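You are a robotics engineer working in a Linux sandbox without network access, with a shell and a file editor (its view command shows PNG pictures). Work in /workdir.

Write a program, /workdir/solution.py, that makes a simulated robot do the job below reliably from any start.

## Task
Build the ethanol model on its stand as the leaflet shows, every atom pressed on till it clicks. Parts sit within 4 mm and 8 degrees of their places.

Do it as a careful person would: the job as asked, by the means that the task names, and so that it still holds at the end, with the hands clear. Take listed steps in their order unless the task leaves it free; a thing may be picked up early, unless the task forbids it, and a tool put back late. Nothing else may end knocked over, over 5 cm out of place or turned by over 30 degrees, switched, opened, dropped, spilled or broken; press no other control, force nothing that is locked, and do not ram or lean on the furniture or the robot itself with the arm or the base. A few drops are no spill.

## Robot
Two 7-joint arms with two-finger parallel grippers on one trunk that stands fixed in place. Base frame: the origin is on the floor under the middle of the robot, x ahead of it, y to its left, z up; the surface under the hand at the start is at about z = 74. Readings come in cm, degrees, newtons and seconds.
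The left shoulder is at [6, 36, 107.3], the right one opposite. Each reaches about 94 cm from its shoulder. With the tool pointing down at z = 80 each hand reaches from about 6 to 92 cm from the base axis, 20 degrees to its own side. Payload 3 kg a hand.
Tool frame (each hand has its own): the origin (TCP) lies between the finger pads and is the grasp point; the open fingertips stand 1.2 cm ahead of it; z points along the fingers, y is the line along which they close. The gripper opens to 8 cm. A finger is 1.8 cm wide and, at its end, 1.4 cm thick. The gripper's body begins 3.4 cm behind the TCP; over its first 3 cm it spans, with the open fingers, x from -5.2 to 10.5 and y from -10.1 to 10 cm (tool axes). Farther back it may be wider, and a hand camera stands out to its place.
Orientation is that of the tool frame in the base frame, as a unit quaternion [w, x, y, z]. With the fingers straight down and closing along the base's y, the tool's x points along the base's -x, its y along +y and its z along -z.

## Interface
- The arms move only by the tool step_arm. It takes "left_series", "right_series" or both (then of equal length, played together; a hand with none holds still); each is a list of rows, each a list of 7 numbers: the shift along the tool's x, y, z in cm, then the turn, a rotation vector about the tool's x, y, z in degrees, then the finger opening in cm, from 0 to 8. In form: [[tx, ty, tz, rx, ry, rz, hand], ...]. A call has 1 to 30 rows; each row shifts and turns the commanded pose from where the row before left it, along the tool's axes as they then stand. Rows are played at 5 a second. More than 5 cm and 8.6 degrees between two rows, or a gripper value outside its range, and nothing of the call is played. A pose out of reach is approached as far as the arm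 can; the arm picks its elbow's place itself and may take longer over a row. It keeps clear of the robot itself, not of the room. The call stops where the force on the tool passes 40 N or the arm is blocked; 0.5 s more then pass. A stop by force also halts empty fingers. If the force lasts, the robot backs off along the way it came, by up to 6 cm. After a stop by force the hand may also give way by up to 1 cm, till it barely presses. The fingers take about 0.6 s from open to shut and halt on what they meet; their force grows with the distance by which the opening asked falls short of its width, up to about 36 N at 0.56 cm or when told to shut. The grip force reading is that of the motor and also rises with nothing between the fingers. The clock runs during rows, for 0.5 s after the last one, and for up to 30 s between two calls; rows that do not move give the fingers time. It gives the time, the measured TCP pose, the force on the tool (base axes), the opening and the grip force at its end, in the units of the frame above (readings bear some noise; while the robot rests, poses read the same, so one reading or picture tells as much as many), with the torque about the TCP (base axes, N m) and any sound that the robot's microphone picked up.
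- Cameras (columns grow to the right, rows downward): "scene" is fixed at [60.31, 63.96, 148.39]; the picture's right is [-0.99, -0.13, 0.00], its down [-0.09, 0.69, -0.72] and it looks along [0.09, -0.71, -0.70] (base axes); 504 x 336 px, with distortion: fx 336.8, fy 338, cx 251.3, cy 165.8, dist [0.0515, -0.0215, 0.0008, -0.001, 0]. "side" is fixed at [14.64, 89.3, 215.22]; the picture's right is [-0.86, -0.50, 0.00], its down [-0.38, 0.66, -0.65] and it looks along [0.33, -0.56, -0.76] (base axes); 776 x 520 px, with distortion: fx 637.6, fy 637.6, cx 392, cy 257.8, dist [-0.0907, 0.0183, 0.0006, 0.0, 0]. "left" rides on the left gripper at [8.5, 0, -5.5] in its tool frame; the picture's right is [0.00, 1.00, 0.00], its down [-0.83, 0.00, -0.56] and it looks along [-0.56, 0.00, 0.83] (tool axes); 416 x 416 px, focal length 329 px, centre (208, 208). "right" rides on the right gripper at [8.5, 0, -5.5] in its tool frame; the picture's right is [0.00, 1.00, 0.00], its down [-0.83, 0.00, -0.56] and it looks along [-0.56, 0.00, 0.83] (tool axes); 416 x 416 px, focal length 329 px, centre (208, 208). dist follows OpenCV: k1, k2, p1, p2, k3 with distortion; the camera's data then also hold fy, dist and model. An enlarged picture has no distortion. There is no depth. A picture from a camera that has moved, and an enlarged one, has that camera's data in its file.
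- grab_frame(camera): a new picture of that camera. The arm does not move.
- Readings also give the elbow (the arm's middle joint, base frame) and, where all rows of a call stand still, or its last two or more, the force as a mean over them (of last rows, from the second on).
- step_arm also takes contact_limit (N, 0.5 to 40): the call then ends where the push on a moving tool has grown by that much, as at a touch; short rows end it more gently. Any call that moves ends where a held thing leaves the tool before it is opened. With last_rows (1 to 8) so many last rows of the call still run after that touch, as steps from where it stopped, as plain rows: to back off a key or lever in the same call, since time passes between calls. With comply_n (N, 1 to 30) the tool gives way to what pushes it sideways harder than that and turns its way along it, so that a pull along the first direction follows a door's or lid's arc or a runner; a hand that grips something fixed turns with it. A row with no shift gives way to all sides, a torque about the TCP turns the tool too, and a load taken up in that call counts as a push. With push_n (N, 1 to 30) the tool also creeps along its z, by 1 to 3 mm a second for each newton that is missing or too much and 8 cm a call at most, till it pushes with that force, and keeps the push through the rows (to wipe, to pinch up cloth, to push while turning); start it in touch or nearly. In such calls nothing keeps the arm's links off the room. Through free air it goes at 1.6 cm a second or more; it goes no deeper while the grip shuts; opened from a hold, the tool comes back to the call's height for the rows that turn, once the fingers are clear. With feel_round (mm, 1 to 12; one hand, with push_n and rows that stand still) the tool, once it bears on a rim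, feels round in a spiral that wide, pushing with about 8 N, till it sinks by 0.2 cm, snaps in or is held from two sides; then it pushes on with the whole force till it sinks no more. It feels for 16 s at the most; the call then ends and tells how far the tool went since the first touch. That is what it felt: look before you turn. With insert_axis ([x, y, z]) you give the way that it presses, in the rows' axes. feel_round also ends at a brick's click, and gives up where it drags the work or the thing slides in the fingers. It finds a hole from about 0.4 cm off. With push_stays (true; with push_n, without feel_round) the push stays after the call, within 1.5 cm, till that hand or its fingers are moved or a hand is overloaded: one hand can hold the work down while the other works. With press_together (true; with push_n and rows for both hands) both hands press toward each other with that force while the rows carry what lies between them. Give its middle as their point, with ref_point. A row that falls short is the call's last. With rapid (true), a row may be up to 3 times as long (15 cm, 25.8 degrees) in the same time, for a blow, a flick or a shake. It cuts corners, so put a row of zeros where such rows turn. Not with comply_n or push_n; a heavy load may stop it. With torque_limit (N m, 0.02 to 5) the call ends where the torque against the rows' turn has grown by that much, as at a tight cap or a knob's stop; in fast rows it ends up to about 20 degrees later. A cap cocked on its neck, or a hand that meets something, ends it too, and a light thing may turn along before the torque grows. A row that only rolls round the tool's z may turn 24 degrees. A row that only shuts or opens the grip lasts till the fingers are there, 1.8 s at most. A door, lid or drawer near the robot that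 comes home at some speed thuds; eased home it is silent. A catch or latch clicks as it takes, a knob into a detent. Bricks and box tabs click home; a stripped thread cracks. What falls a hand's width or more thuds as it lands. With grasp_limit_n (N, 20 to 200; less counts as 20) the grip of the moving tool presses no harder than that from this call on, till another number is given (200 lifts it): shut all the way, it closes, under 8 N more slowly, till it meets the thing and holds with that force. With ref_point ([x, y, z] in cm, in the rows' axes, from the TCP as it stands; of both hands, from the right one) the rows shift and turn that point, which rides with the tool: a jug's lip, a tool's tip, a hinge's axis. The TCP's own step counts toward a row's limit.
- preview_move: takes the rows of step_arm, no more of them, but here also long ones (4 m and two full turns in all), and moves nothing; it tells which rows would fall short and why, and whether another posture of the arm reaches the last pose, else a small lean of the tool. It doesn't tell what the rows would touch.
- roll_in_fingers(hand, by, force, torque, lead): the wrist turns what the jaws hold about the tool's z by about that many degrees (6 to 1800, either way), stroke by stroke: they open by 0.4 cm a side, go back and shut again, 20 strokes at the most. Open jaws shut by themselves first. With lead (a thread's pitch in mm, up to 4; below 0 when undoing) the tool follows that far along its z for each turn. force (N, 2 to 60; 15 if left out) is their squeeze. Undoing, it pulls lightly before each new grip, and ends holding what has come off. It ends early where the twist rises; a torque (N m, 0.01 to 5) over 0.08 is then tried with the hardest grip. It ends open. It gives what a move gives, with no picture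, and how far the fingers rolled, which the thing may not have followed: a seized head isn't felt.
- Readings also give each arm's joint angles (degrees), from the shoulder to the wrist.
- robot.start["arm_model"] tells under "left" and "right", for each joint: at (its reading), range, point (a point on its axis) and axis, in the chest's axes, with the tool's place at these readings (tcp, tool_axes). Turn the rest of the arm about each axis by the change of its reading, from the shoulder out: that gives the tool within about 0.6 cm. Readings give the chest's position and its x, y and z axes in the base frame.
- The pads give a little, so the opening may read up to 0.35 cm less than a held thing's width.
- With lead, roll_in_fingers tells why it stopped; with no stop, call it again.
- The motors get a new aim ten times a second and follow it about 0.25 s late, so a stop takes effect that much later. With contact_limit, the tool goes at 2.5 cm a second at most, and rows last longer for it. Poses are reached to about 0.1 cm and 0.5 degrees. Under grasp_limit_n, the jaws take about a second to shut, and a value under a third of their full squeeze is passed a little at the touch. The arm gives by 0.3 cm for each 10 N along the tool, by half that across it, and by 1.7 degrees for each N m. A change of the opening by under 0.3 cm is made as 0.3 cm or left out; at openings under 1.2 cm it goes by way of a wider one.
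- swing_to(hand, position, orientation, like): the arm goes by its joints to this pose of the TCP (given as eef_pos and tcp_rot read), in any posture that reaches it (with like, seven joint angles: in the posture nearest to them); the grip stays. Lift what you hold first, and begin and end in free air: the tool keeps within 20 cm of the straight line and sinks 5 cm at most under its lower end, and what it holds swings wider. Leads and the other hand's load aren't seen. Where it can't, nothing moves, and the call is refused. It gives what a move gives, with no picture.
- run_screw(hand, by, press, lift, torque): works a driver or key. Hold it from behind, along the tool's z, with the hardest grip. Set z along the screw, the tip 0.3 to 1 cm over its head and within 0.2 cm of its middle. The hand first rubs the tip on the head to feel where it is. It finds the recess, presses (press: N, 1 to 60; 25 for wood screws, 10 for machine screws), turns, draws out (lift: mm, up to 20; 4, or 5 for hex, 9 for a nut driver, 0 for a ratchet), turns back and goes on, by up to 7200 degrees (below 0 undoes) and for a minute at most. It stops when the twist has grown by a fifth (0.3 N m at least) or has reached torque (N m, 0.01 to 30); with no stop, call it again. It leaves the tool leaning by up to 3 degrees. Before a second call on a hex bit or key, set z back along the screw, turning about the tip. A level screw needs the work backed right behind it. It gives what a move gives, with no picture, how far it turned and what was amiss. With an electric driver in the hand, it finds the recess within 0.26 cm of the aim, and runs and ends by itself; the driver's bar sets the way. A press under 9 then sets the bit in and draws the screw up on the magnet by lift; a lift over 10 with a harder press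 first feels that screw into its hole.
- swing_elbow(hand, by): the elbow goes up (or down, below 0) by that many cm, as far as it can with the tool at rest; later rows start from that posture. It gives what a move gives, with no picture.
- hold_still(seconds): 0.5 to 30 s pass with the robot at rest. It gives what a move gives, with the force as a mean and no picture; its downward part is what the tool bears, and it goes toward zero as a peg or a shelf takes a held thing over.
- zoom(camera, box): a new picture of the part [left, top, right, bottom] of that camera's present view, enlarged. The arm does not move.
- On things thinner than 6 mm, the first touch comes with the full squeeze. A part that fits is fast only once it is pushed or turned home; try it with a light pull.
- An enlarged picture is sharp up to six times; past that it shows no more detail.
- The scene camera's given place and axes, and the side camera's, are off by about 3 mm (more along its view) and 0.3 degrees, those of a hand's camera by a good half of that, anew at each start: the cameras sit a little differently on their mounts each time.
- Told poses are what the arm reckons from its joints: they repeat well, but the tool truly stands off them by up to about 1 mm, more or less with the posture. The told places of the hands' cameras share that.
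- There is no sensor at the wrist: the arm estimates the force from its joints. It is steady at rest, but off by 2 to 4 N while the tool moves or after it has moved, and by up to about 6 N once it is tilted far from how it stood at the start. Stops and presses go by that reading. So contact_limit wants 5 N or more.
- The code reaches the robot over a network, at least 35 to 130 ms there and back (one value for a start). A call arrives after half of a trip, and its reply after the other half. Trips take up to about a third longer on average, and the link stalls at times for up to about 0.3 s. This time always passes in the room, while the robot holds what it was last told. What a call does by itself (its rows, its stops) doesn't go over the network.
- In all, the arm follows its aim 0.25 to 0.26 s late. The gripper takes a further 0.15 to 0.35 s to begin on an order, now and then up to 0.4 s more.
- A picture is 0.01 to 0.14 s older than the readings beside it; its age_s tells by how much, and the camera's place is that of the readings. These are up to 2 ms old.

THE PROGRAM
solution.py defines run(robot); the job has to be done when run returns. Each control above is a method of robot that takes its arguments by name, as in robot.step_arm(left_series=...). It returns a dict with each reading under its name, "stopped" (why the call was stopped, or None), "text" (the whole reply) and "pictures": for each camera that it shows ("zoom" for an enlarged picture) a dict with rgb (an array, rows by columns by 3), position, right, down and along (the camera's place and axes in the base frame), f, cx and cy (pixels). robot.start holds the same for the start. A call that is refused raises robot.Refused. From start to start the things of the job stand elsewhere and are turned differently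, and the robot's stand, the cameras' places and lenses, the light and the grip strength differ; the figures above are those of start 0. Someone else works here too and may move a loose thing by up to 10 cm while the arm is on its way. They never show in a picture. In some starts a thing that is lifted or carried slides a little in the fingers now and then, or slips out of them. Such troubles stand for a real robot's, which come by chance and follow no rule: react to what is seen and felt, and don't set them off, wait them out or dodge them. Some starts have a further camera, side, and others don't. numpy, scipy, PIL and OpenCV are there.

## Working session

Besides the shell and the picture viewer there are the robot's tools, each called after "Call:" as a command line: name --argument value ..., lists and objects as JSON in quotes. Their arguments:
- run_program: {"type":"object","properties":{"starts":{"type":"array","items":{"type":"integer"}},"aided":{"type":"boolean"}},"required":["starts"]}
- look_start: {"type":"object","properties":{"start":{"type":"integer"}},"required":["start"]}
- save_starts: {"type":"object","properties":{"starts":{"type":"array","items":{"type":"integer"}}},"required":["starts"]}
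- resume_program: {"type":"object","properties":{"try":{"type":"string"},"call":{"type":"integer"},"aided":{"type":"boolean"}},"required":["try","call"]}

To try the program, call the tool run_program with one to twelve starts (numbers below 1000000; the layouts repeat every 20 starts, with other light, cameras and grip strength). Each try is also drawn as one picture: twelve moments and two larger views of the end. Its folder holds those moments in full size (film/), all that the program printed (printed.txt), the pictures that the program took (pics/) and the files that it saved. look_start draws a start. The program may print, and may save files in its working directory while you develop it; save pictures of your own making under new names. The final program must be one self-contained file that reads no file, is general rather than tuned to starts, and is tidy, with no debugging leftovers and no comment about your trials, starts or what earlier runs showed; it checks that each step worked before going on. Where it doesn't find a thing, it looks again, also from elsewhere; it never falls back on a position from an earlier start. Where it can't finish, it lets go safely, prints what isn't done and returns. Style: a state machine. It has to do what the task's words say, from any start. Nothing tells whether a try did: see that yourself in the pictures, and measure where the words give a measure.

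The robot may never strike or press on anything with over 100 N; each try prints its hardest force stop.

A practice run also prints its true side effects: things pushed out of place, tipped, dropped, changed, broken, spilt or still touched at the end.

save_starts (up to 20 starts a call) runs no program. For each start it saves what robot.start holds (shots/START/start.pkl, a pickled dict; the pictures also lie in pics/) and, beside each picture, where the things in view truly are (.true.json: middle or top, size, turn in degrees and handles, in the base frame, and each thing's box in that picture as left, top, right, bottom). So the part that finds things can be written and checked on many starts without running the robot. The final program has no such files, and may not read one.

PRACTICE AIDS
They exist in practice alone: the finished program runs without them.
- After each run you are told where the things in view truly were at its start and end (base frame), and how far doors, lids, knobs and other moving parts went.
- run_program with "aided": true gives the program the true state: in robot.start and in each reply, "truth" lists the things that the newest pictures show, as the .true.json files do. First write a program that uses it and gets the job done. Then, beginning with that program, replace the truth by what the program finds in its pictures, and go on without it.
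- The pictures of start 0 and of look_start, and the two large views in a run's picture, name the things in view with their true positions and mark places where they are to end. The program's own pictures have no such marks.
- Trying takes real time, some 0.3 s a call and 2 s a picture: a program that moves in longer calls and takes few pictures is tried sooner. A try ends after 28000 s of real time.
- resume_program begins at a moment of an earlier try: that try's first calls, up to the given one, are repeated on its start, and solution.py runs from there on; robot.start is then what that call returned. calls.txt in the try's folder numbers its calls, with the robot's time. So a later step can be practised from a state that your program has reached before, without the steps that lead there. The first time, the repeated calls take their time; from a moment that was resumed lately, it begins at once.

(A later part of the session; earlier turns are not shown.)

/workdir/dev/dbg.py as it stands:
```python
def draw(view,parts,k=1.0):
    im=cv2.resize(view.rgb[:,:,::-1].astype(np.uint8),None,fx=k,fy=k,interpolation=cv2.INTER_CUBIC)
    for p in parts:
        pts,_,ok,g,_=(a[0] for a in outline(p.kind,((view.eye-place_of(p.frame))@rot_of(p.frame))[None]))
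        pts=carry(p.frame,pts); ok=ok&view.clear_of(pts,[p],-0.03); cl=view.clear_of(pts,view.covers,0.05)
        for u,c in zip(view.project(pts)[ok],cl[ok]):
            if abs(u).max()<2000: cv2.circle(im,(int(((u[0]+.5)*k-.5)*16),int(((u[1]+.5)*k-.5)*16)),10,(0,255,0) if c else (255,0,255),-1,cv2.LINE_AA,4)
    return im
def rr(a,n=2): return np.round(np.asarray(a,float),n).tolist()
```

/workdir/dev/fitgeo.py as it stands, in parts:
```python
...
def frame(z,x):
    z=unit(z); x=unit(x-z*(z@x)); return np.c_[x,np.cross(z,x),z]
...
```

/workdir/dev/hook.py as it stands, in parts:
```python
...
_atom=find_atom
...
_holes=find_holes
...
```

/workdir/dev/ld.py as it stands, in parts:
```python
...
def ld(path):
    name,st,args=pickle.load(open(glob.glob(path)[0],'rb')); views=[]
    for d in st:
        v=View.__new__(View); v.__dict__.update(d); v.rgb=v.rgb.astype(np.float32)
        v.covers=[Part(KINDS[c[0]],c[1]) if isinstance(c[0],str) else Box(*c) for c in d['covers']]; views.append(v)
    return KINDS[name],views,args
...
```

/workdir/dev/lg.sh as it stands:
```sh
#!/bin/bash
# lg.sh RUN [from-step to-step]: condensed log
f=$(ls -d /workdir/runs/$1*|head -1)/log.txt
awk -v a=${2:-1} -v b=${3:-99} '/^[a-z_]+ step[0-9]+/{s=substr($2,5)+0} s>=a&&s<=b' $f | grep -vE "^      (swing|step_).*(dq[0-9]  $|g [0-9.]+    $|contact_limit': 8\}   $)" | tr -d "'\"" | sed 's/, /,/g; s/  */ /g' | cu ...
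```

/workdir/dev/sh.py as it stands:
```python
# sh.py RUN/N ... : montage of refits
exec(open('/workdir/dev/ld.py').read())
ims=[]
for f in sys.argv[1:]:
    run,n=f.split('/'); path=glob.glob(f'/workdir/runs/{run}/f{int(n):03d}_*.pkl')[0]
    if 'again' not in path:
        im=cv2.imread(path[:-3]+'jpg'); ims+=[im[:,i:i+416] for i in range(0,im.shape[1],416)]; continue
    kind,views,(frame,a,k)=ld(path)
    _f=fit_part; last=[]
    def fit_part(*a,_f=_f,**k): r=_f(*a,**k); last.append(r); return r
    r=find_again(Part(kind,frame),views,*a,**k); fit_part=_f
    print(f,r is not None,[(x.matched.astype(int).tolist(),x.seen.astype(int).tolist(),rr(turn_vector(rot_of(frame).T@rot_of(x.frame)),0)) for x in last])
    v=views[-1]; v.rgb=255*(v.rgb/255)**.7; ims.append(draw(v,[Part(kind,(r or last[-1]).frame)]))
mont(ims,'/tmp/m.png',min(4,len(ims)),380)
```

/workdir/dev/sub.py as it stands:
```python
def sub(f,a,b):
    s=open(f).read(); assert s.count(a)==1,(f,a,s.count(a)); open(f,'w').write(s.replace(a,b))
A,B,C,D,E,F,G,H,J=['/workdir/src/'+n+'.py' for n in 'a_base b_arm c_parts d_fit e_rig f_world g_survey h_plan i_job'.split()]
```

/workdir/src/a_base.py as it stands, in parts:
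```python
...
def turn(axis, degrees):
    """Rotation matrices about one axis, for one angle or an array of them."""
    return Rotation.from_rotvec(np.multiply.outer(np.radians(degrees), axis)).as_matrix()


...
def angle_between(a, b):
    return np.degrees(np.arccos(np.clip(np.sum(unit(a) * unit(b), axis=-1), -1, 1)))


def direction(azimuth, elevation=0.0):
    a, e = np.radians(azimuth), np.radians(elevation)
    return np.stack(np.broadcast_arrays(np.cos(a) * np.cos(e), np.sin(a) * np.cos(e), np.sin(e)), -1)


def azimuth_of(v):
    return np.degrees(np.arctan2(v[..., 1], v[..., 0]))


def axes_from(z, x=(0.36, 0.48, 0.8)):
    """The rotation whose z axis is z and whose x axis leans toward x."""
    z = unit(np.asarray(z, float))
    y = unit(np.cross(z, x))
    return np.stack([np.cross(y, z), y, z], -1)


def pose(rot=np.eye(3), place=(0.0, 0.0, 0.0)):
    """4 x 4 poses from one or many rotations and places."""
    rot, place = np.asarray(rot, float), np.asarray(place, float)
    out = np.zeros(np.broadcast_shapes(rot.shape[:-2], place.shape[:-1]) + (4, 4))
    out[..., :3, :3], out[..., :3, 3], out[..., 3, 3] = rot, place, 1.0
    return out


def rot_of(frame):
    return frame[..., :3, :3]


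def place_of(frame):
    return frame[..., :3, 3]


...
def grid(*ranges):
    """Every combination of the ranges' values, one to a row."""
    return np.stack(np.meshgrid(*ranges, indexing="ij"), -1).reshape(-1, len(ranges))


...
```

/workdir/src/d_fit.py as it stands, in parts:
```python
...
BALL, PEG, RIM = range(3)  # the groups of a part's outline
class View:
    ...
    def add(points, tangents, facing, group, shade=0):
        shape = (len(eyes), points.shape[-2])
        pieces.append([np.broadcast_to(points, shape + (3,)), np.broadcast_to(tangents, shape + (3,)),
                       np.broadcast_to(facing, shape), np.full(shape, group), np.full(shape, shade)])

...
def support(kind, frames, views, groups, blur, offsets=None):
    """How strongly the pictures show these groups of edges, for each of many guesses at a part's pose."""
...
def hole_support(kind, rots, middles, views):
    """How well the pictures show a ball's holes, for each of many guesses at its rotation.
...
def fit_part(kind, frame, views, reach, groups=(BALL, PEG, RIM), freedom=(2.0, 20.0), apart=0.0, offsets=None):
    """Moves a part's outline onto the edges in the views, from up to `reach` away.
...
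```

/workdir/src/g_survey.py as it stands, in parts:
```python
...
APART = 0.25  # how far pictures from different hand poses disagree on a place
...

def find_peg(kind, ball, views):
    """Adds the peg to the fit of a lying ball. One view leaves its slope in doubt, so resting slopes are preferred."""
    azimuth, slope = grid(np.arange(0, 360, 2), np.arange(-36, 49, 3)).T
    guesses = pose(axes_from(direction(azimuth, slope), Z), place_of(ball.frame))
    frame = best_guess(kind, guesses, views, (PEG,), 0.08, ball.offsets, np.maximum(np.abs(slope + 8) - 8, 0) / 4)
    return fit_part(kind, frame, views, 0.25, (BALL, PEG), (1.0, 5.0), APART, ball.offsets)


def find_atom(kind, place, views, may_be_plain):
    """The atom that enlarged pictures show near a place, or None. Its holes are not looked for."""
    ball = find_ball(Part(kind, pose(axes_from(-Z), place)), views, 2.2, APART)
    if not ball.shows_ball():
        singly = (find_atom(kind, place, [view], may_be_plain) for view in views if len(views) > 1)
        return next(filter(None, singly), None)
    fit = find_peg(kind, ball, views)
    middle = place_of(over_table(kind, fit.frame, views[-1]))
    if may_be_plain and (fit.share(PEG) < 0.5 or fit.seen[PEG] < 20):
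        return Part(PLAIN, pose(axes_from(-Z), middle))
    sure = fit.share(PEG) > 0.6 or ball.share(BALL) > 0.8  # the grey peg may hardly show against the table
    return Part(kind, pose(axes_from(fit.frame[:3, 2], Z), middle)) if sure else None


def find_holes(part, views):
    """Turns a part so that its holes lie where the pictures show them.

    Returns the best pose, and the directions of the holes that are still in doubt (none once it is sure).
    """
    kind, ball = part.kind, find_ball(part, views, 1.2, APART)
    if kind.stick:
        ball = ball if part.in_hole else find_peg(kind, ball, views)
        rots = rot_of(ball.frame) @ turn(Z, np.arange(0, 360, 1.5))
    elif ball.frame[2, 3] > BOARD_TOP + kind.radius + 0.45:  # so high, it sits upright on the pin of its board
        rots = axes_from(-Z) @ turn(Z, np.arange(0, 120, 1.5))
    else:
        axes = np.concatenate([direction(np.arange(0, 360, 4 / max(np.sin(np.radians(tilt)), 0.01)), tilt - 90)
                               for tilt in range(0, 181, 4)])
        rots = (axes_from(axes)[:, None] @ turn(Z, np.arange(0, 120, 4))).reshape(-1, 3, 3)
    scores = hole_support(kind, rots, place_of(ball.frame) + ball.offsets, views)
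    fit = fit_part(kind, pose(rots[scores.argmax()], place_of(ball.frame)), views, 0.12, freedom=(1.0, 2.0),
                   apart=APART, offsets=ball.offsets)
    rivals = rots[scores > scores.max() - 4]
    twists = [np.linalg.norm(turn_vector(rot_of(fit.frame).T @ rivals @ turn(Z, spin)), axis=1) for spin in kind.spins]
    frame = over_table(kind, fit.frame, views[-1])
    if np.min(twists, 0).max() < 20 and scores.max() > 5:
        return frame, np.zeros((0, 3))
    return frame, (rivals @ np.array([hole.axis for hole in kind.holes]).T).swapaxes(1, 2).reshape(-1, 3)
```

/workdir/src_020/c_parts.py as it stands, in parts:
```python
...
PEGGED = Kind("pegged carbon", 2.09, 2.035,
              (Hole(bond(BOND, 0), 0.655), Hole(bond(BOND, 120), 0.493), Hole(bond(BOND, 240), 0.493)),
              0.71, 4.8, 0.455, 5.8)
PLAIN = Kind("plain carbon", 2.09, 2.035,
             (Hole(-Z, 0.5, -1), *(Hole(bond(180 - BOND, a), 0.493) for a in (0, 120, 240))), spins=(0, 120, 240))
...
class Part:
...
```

```bash
cd /workdir; cp -r src src_022; W=170 dev/lg.sh 022_start39 5 5 | grep -E "again|plan|atom.* peg|holes|TROUBLE" | head -24;  grep -m2 "atom#.*peg" runs/022_start39/log.txt
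```

```text
 holes#37 peg x [-0.1,0.72,-0.69] z [-0.96,-0.26,-0.13] doubt 12 [184,18,60]/[213,45,60]
 holes#38 peg x [0.13,-0.4,0.91] z [-0.98,-0.18,0.07] doubt 249 [286,29,1]/[332,116,90]
 holes#39 peg x [0.16,-0.9,0.42] z [-0.98,-0.18,-0.01] doubt 162 [388,28,3]/[452,117,90]
 holes#40 peg x [0.16,-0.86,0.48] z [-0.98,-0.19,-0.0] doubt 36 [482,33,6]/[572,137,120]
 plan right 6.3 pos[-0.0,0.0,0.35] pitch60.0 slant30.0 roll10.9 [3.0,61.0,1.0,57.0,10.0,89.0,-46.0]
 again#41 peg None 
 again#42 peg None 
 TROUBLE the pegged carbon is no longer where it was
 atom#45 peg [70.9,-27.4,77.0] (peg,[71.0,-27.1,77.0],-1.0,-29.0) [208,61,0]/[240,72,0]
 holes#49 peg x [-0.12,0.72,-0.68] z [-0.96,-0.27,-0.12] doubt 12 [188,14,60]/[215,48,60]
 holes#50 peg x [0.15,-0.41,0.9] z [-0.98,-0.19,0.07] doubt 207 [289,31,3]/[332,116,90]
 holes#51 peg x [0.14,-0.89,0.43] z [-0.99,-0.16,0.01] doubt 63 [388,24,0]/[453,119,90]
 plan right 8.4 pos[-0.0,0.0,0.35] pitch80.0 slant40.0 roll4.7 [11.0,42.0,0.0,92.0,-14.0,55.0,-28.0]
 again#52 peg None 
 again#53 peg None 
 TROUBLE the pegged carbon is no longer where it was
 atom#56 peg [70.9,-27.6,77.0] (peg,[71.0,-27.1,77.1],-1.0,-28.0) [212,44,0]/[240,72,0]
 holes#60 peg x [-0.11,0.72,-0.69] z [-0.96,-0.26,-0.13] doubt 12 [195,14,59]/[213,46,60]
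 holes#61 peg x [0.16,-0.46,0.87] z [-0.98,-0.19,0.08] doubt 153 [293,31,3]/[333,118,90]
 holes#62 peg x [0.13,-0.86,0.49] z [-0.99,-0.15,-0.02] doubt 108 [390,27,8]/[452,97,90]
 holes#63 peg x [0.15,-0.86,0.48] z [-0.98,-0.18,-0.01] doubt 18 [498,33,9]/[573,125,120]
 plan right 9.2 pos[0.0,-0.0,0.35] pitch80.0 slant10.0 roll-15.4 [7.0,42.0,1.0,92.0,-2.0,55.0,-11.0]
 again#64 peg None 
 again#65 peg None 
    atom#2 peg [71.1, -27.4, 77.0] ('peg', [71.1, -27.1, 76.9], 2.0, -27.0) [204, 42, 0]/[240, 76, 0]
    atom#3 peg [60.1, -20.4, 77.0] ('pla', [59.8, -19.3, 77.9], -180.0, -90.0) [206, 29, 0]/[227, 135, 0]
```

```bash
cd /workdir; python3 dev/sh.py 022_start39/45 022_start39/40 022_start39/41 >/dev/null
```

```text
(no output)
```

View /tmp/m.png

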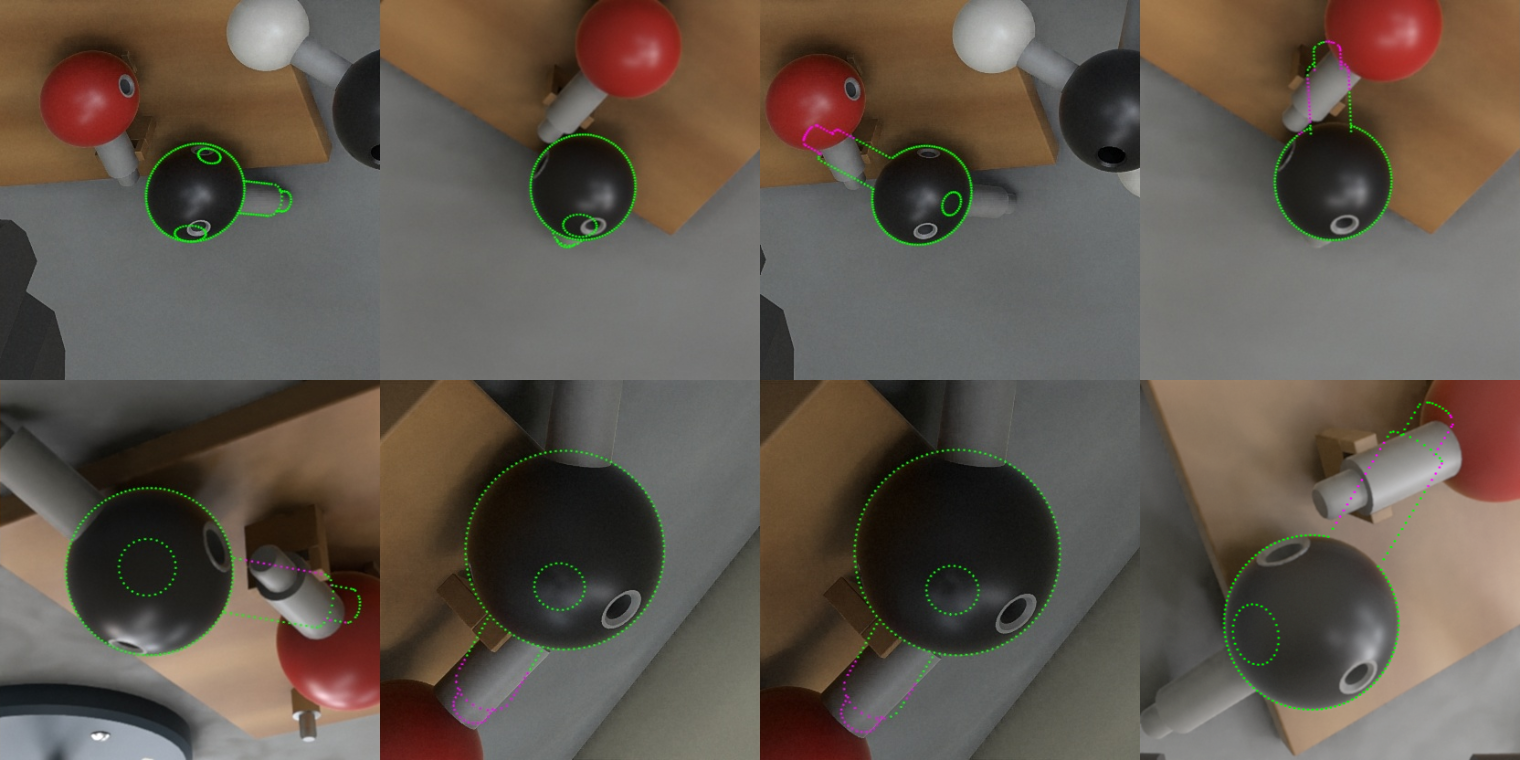

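```bash
cd /workdir; python3 - <<'EOF'
exec(open('dev/sub.py').read())
s=open(G).read(); a=s.index('def find_peg'); b=s.index('def find_atom')
s=s[:a]+'''def unrest(frames):
    """How unlike a lying atom's the slope of the peg is. One view alone leaves that slope in doubt."""
    return np.maximum(np.abs(98 - angle_between(frames[..., :3, 2], Z)) - 8, 0) / 4


def peg_merit(fit):
    return fit.matched[PEG] - 0.3 * fit.seen[PEG] - unrest(fit.frame)


def find_pegs(kind, ball, views):
    """Fits of a lying ball with its peg at each of the likeliest few bearings."""
    pegs = direction(*grid(np.arange(0, 360, 2), np.arange(-36, 49, 3)).T)
    guesses, fits = pose(axes_from(pegs, Z), place_of(ball.frame)), []
    scores = support(kind, guesses, views, (PEG,), 0.08, ball.offsets) - unrest(guesses)
    for _ in range(4):
        best = scores.argmax()
        fits.append(fit_part(kind, guesses[best], views, 0.25, (BALL, PEG), (1.0, 5.0), APART, ball.offsets))
        scores[angle_between(pegs, pegs[best]) < 22] = -np.inf
    return fits


'''+s[b:]
open(G,'w').write(s)
sub(G,"    fit = find_peg(kind, ball, views)\n","    fit = max(find_pegs(kind, ball, views), key=peg_merit)\n")
sub(G,'''        ball = ball if part.in_hole else find_peg(kind, ball, views)
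        rots = rot_of(ball.frame) @ turn(Z, np.arange(0, 360, 1.5))
''','''        spins = turn(Z, np.arange(0, 360, 1.5))
        ball = max([ball] if part.in_hole else find_pegs(kind, ball, views), key=lambda fit: peg_merit(fit) +
                   hole_support(kind, rot_of(fit.frame) @ spins, place_of(fit.frame) + fit.offsets, views).max())
        rots = rot_of(ball.frame) @ spins
''')
EOF
cat > dev/t_all.py <<'EOF'
# re-run find_holes / find_atom on saved pictures; print where the result differs from the log
exec(open('/workdir/dev/ld.py').read())
import re
what=sys.argv[1]; n=0
for run in sys.argv[2:]:
 for log in sorted(glob.glob(f'/workdir/runs/{run}*/log.txt')):
  done=set()
  for l in open(log):
    m=re.match(r'\s+holes#(\d+) (\w+) x (\[.*?\]) z (\[.*?\]) doubt (\d+)',l)
    if m and what=='holes' and m[2]!='pla':
        k,vs,(fr,)=ld(log[:-7]+f'f{int(m[1]):03d}_holes.pkl'); key=(k.name,len(vs),tuple(np.round(place_of(fr)/3)))
        if key in done: continue
        done.add(key); f,d=find_holes(Part(k,fr),vs); n+=1; x,z=np.array(eval(m[3])),np.array(eval(m[4]))
        dz,dx=angle_between(f[:3,2],z),angle_between(f[:3,0],x)
        if dz>5 or (dx>6 and not int(m[5])) or (len(d)>0)!=(int(m[5])>0): print(log[14:25],m[1],m[2],len(vs),'z',rr(f[:3,2]),'was',z,'dx',int(dx),'doubt',len(d),'was',m[5],flush=True)
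    m=re.match(r"\s+atom#(\d+) .*\('(\w+)', \[.*?\], ([-\d.]+), ([-\d.]+)\)",l)
    if m and what=='atom':
        k,vs,(fr,)=ld(log[:-7]+f'f{int(m[1]):03d}_atom.pkl'); key=(k.name,tuple(np.round(place_of(fr)/3)))
        if key in done: continue
        done.add(key); black=k in(PLAIN,PEGGED); p=find_atom(PEGGED if black else k,place_of(fr),vs,black); n+=1
        z=direction(float(m[3]),float(m[4]))
        if p is None or p.kind is not k or angle_between(p.frame[:3,2],z)>7: print(log[14:25],m[1],m[2],len(vs),p and (p.kind.name[:3],rr(azimuth_of(p.frame[:3,2]),0),rr(90-angle_between(p.frame[:3,2],Z),0)),'was',m[3],m[4],flush=True)
print(what,n,'checked')
EOF
export OMP_NUM_THREADS=1; (python3 dev/t_all.py atom 022 020 > /tmp/n1.txt 2>&1 &); timeout 560 python3 dev/t_all.py holes 022 021 020 015 > /tmp/n2.txt 2>&1; cat /tmp/n2.txt /tmp/n1.txt
```

```text
022_start39 38 peg 3 z [0.88, -0.02, -0.48] was [-0.98 -0.18  0.07] dx 78 doubt 0 was 249
022_start39 39 peg 4 z [-0.96, 0.11, -0.24] was [-0.98 -0.18 -0.01] dx 146 doubt 18 was 162
022_start39 40 peg 5 z [-0.96, 0.13, -0.24] was [-0.98 -0.19 -0.  ] dx 148 doubt 9 was 36
022_start39 88 peg 6 z [-0.96, 0.15, -0.25] was [-0.98 -0.18 -0.02] dx 146 doubt 6 was 12
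022_start41 39 peg 1 z [0.14, -0.97, -0.18] was [ 0.56 -0.82 -0.11] dx 126 doubt 12 was 204
022_start46 48 peg 2 z [-1.0, -0.07, -0.03] was [-0.94 -0.04 -0.33] dx 10 doubt 69 was 39
022_start47 57 oxy 1 z [-0.7, 0.64, -0.31] was [-0.73  0.66 -0.16] dx 82 doubt 0 was 164
021_start5/ 58 peg 1 z [-0.95, 0.03, -0.31] was [-1.    0.08  0.01] dx 115 doubt 0 was 72
020_start24 38 peg 1 z [-0.92, 0.27, -0.3] was [-0.94  0.29 -0.2 ] dx 0 doubt 39 was 72
020_start27 57 oxy 1 z [-0.56, 0.78, -0.3] was [-0.58  0.79 -0.17] dx 6 doubt 0 was 159
020_start35 55 oxy 1 z [0.55, -0.78, -0.3] was [ 0.05 -0.84  0.54] dx 145 doubt 23 was 175
020_start35 56 oxy 2 z [0.55, -0.78, -0.29] was [ 0.06 -0.85  0.53] dx 144 doubt 0 was 120
020_start35 57 oxy 3 z [0.55, -0.78, -0.3] was [ 0.03 -0.83  0.55] dx 158 doubt 0 was 82
020_start35 58 oxy 4 z [0.55, -0.78, -0.3] was [ 0.06 -0.85  0.53] dx 79 doubt 0 was 72
020_start35 59 oxy 5 z [0.55, -0.78, -0.3] was [ 0.06 -0.85  0.53] dx 79 doubt 0 was 66
015_start34 44 peg 2 z [-0.83, 0.47, -0.29] was [-0.74  0.55  0.39] dx 166 doubt 24 was 264
015_start34 45 peg 3 z [-0.83, 0.47, -0.29] was [-0.81  0.55  0.19] dx 130 doubt 24 was 93
015_start34 46 peg 4 z [-0.83, 0.47, -0.29] was [-0.84  0.54  0.04] dx 132 doubt 0 was 33
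holes 157 checked
022_start44 45 peg 2 ('pla', -180.0, -90.0) was -124.0 -16.0
022_start47 56 oxy 1 ('oxy', 138.0, -22.0) was 138.0 -8.0
020_start24 2 peg 1 ('peg', 165.0, -26.0) was 164.0 -17.0
020_start25 5 hyd 1 ('hyd', 34.0, -0.0) was 40.0 15.0
020_start27 56 oxy 1 ('oxy', 125.0, -22.0) was 126.0 -9.0
020_start35 54 oxy 1 ('oxy', -55.0, -17.0) was -87.0 32.0
020_start36 4 hyd 1 ('hyd', 37.0, 0.0) was 46.0 14.0
020_start36 8 hyd 1 ('hyd', 37.0, -0.0) was 44.0 15.0
020_start36 9 hyd 1 ('hyd', 37.0, -0.0) was 43.0 18.0
atom 252 checked
```

```bash
cd /workdir; wc -l src/*; cat src/g_survey.py
```

```text
  109 src/a_base.py
   88 src/b_arm.py
  144 src/c_parts.py
  310 src/d_fit.py
  109 src/e_rig.py
   86 src/f_world.py
  170 src/g_survey.py
  248 src/h_plan.py
  444 src/i_job.py
 1708 total


# ---------------------------------------------------------------- finding things in overview pictures

CELL = 0.25   # of the maps onto which pictures are laid
APART = 0.25  # how far pictures from different hand poses disagree on a place
IN_FRONT = np.array([55.0, -12.0, FOOT_TOP])  # the middle of the area in which the stand is looked for


class Map:
    """A picture laid onto a level plane round a place, its colours as multiples of the table top's."""

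    def __init__(self, view, middle, z):
        steps = np.arange(-48, 48, CELL)
        self.points = (grid(steps, steps, [0.0]) + (middle[0], middle[1], z)).reshape(len(steps), -1, 3)
        pixels = view.project(self.points)
        self.seen = view.inside(pixels)
        colours = np.maximum(sample(view.smooth(0.8), pixels), 1.0)
        near = self.seen & (np.abs(self.points - middle)[..., :2].max(-1) < 24)
        colours /= np.median(colours[near] if near.any() else colours[0], 0)
        bare = self.seen & (colours.max(-1) < 1.12 * colours.min(-1)) & (np.abs(np.log(colours[..., 1])) < 0.4)
        weight = np.where(bare, 1.0, 0.001).astype(np.float32)[..., None]
        local = cv2.GaussianBlur(np.dstack([np.where(bare[..., None], colours, 1) * weight, weight]), (0, 0), 4 / CELL)
        red, green, blue = np.moveaxis(colours * local[..., 3:] / local[..., :3], -1, 0)
        self.blue = self.seen & (blue > 1.3 * red)
        self.red = self.seen & (red > 2.2 * green)
        self.wood = self.seen & (red > 1.6 * blue) & (green > 1.15 * blue) & (green > 0.4) & ~self.red
        self.black = self.seen & (np.maximum(red, np.maximum(green, blue)) < 0.6) & ~self.blue & (red < 1.5 * blue)
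        self.white = self.seen & (np.minimum(red, np.minimum(green, blue)) > 1.1)

    def share(self, mask, radius):
        """How much of the disc round each cell the mask fills."""
        size = 2 * round(radius / CELL) + 1
        disc = cv2.getStructuringElement(cv2.MORPH_ELLIPSE, (size, size)).astype(np.float32)
        return cv2.filter2D(mask.astype(np.float32), -1, disc / disc.sum())

    def spots(self, mask, radius, least=0.5):
        """The places and scores of round patches of about this radius."""
        score = self.share(mask, 0.8 * radius) - np.maximum(self.share(mask, 2 * radius) - 0.3, 0)
        score = cv2.GaussianBlur(score, (0, 0), 0.2 * radius / CELL)
        peaks = (score > least) & (score == cv2.dilate(score, np.ones((7, 7))))
        return list(zip(self.points[peaks], score[peaks]))


def levelled(frame, z):
    return pose(turn(Z, azimuth_of(frame[:3, 0])), (frame[0, 3], frame[1, 3], z))


def find_stand(views):
    """The stand's pose, from its blue foot and the label on it, or None."""
    maps = [Map(view, IN_FRONT, FOOT_TOP) for view in views]
    spots = [spot for each in maps for spot in each.spots(each.blue, FOOT.stick)]
    for place, _ in sorted(spots, key=lambda spot: -spot[1]):
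        guesses = pose(place=place) @ level_poses(steps_to(1.5, 0.3), steps_to(1.5, 0.3), np.arange(0, 360, 6))
        fit = fit_part(LABEL, best_guess(LABEL, guesses, views, (RIM,), 0.2), views, 0.4, freedom=(0.5, 2.0), apart=0.2)
        if fit.share(RIM) > 0.6:
            return levelled(fit.frame, FOOT_TOP)
    return None


def find_leaflet(views, stand):
    """The pose of the leaflet's lower edge, or None."""
    guesses = levelled(stand, TABLE_TOP) @ level_poses(17 + steps_to(21, 1.5), steps_to(30, 1.5), steps_to(42, 3))
    frame = best_guess(LEAFLET, guesses, views, (RIM,), 0.7)
    guesses = frame @ level_poses(steps_to(3, 0.5), steps_to(3, 0.5), steps_to(9, 1))
    frame = best_guess(LEAFLET, guesses, views, (RIM,), 0.25)
    fit = fit_part(LEAFLET, frame, views, 0.6, freedom=(1.0, 1.0), apart=0.3)
    return levelled(fit.frame, TABLE_TOP) if fit.share(RIM) > 0.45 else None


def on_table(points, stand, margin=0.5):
    return Box(stand, *TABLE).distance(points * (1, 1, 0) + 60 * Z) < -margin


def find_boards(views, stand):
    """The wooden boards on which the atoms are laid out, as boxes."""
    maps = [Map(view, place_of(stand), BOARD_TOP) for view in views]
    points = maps[0].points
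    wood = np.any([each.wood for each in maps], 0) & on_table(points, stand)
    wood = cv2.morphologyEx(wood.astype(np.uint8), cv2.MORPH_OPEN, np.ones((5, 5), np.uint8))
    count, labels = cv2.connectedComponents(wood)
    boards = []
    for patch in (points[labels == label] for label in range(1, count)):
        if len(patch) * CELL ** 2 > 30:
            middle, size, yaw = cv2.minAreaRect(patch[:, :2].astype(np.float32))
            half = np.r_[np.array(size) / 2 + 0.2, 0]
            boards.append(Box(pose(turn(Z, yaw), (*middle, BOARD_TOP)), -half - 2 * Z, half))
    return boards


def find_spots(views, stand):
    """The kinds and places of round patches that may be atoms; the two carbons look alike here."""
    found = []
    label = carry(stand, np.mean(LABEL.lines, (0, 1))[None])[0]
    for colour, kind, z in (("red", OXYGEN, 77.0), ("black", PEGGED, 77.0), ("white", HYDROGEN, 76.4)):
        maps = [Map(view, place_of(stand), z) for view in views]
        spots = [spot for each in maps for spot in each.spots(getattr(each, colour), kind.radius)]
        for place, _ in sorted(spots, key=lambda spot: -spot[1]):
            if on_table(place, stand, 2.5) and not (kind is HYDROGEN and np.linalg.norm(place - label) < 3.5):
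                found.append((kind, place))
    return found


def over_table(kind, frame, view):
    """Moves an atom along the line of sight till it lies on the table top, unless it is well above that."""
    sight, height = place_of(frame) - view.eye, frame[2, 3] - kind.radius - TABLE_TOP
    return frame if height > 0.4 else shifted(frame, -sight / sight[2] * height)


def unrest(frames):
    """How unlike a lying atom's the slope of the peg is. One view alone leaves that slope in doubt."""
    return np.maximum(np.abs(98 - angle_between(frames[..., :3, 2], Z)) - 8, 0) / 4


def peg_merit(fit):
    return fit.matched[PEG] - 0.3 * fit.seen[PEG] - unrest(fit.frame)


def find_pegs(kind, ball, views):
    """Fits of a lying ball with its peg at each of the likeliest few bearings."""
    pegs = direction(*grid(np.arange(0, 360, 2), np.arange(-36, 49, 3)).T)
    guesses, fits = pose(axes_from(pegs, Z), place_of(ball.frame)), []
    scores = support(kind, guesses, views, (PEG,), 0.08, ball.offsets) - unrest(guesses)
    for _ in range(4):
        best = scores.argmax()
        fits.append(fit_part(kind, guesses[best], views, 0.25, (BALL, PEG), (1.0, 5.0), APART, ball.offsets))
        scores[angle_between(pegs, pegs[best]) < 22] = -np.inf
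    return fits


def find_atom(kind, place, views, may_be_plain):
    """The atom that enlarged pictures show near a place, or None. Its holes are not looked for."""
    ball = find_ball(Part(kind, pose(axes_from(-Z), place)), views, 2.2, APART)
    if not ball.shows_ball():
        singly = (find_atom(kind, place, [view], may_be_plain) for view in views if len(views) > 1)
        return next(filter(None, singly), None)
    fit = max(find_pegs(kind, ball, views), key=peg_merit)
    middle = place_of(over_table(kind, fit.frame, views[-1]))
    if may_be_plain and (fit.share(PEG) < 0.5 or fit.seen[PEG] < 20):
        return Part(PLAIN, pose(axes_from(-Z), middle))
    sure = fit.share(PEG) > 0.6 or ball.share(BALL) > 0.8  # the grey peg may hardly show against the table
    return Part(kind, pose(axes_from(fit.frame[:3, 2], Z), middle)) if sure else None


def find_holes(part, views):
    """Turns a part so that its holes lie where the pictures show them.

    Returns the best pose, and the directions of the holes that are still in doubt (none once it is sure).
    """
    kind, ball = part.kind, find_ball(part, views, 1.2, APART)
    if kind.stick:
        spins = turn(Z, np.arange(0, 360, 1.5))
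        ball = max([ball] if part.in_hole else find_pegs(kind, ball, views), key=lambda fit: peg_merit(fit) +
                   hole_support(kind, rot_of(fit.frame) @ spins, place_of(fit.frame) + fit.offsets, views).max())
        rots = rot_of(ball.frame) @ spins
    elif ball.frame[2, 3] > BOARD_TOP + kind.radius + 0.45:  # so high, it sits upright on the pin of its board
        rots = axes_from(-Z) @ turn(Z, np.arange(0, 120, 1.5))
    else:
        axes = np.concatenate([direction(np.arange(0, 360, 4 / max(np.sin(np.radians(tilt)), 0.01)), tilt - 90)
                               for tilt in range(0, 181, 4)])
        rots = (axes_from(axes)[:, None] @ turn(Z, np.arange(0, 120, 4))).reshape(-1, 3, 3)
    scores = hole_support(kind, rots, place_of(ball.frame) + ball.offsets, views)
    fit = fit_part(kind, pose(rots[scores.argmax()], place_of(ball.frame)), views, 0.12, freedom=(1.0, 2.0),
                   apart=APART, offsets=ball.offsets)
    rivals = rots[scores > scores.max() - 4]
    twists = [np.linalg.norm(turn_vector(rot_of(fit.frame).T @ rivals @ turn(Z, spin)), axis=1) for spin in kind.spins]
    frame = over_table(kind, fit.frame, views[-1])
    if np.min(twists, 0).max() < 20 and scores.max() > 5:
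        return frame, np.zeros((0, 3))
    return frame, (rivals @ np.array([hole.axis for hole in kind.holes]).T).swapaxes(1, 2).reshape(-1, 3)
```

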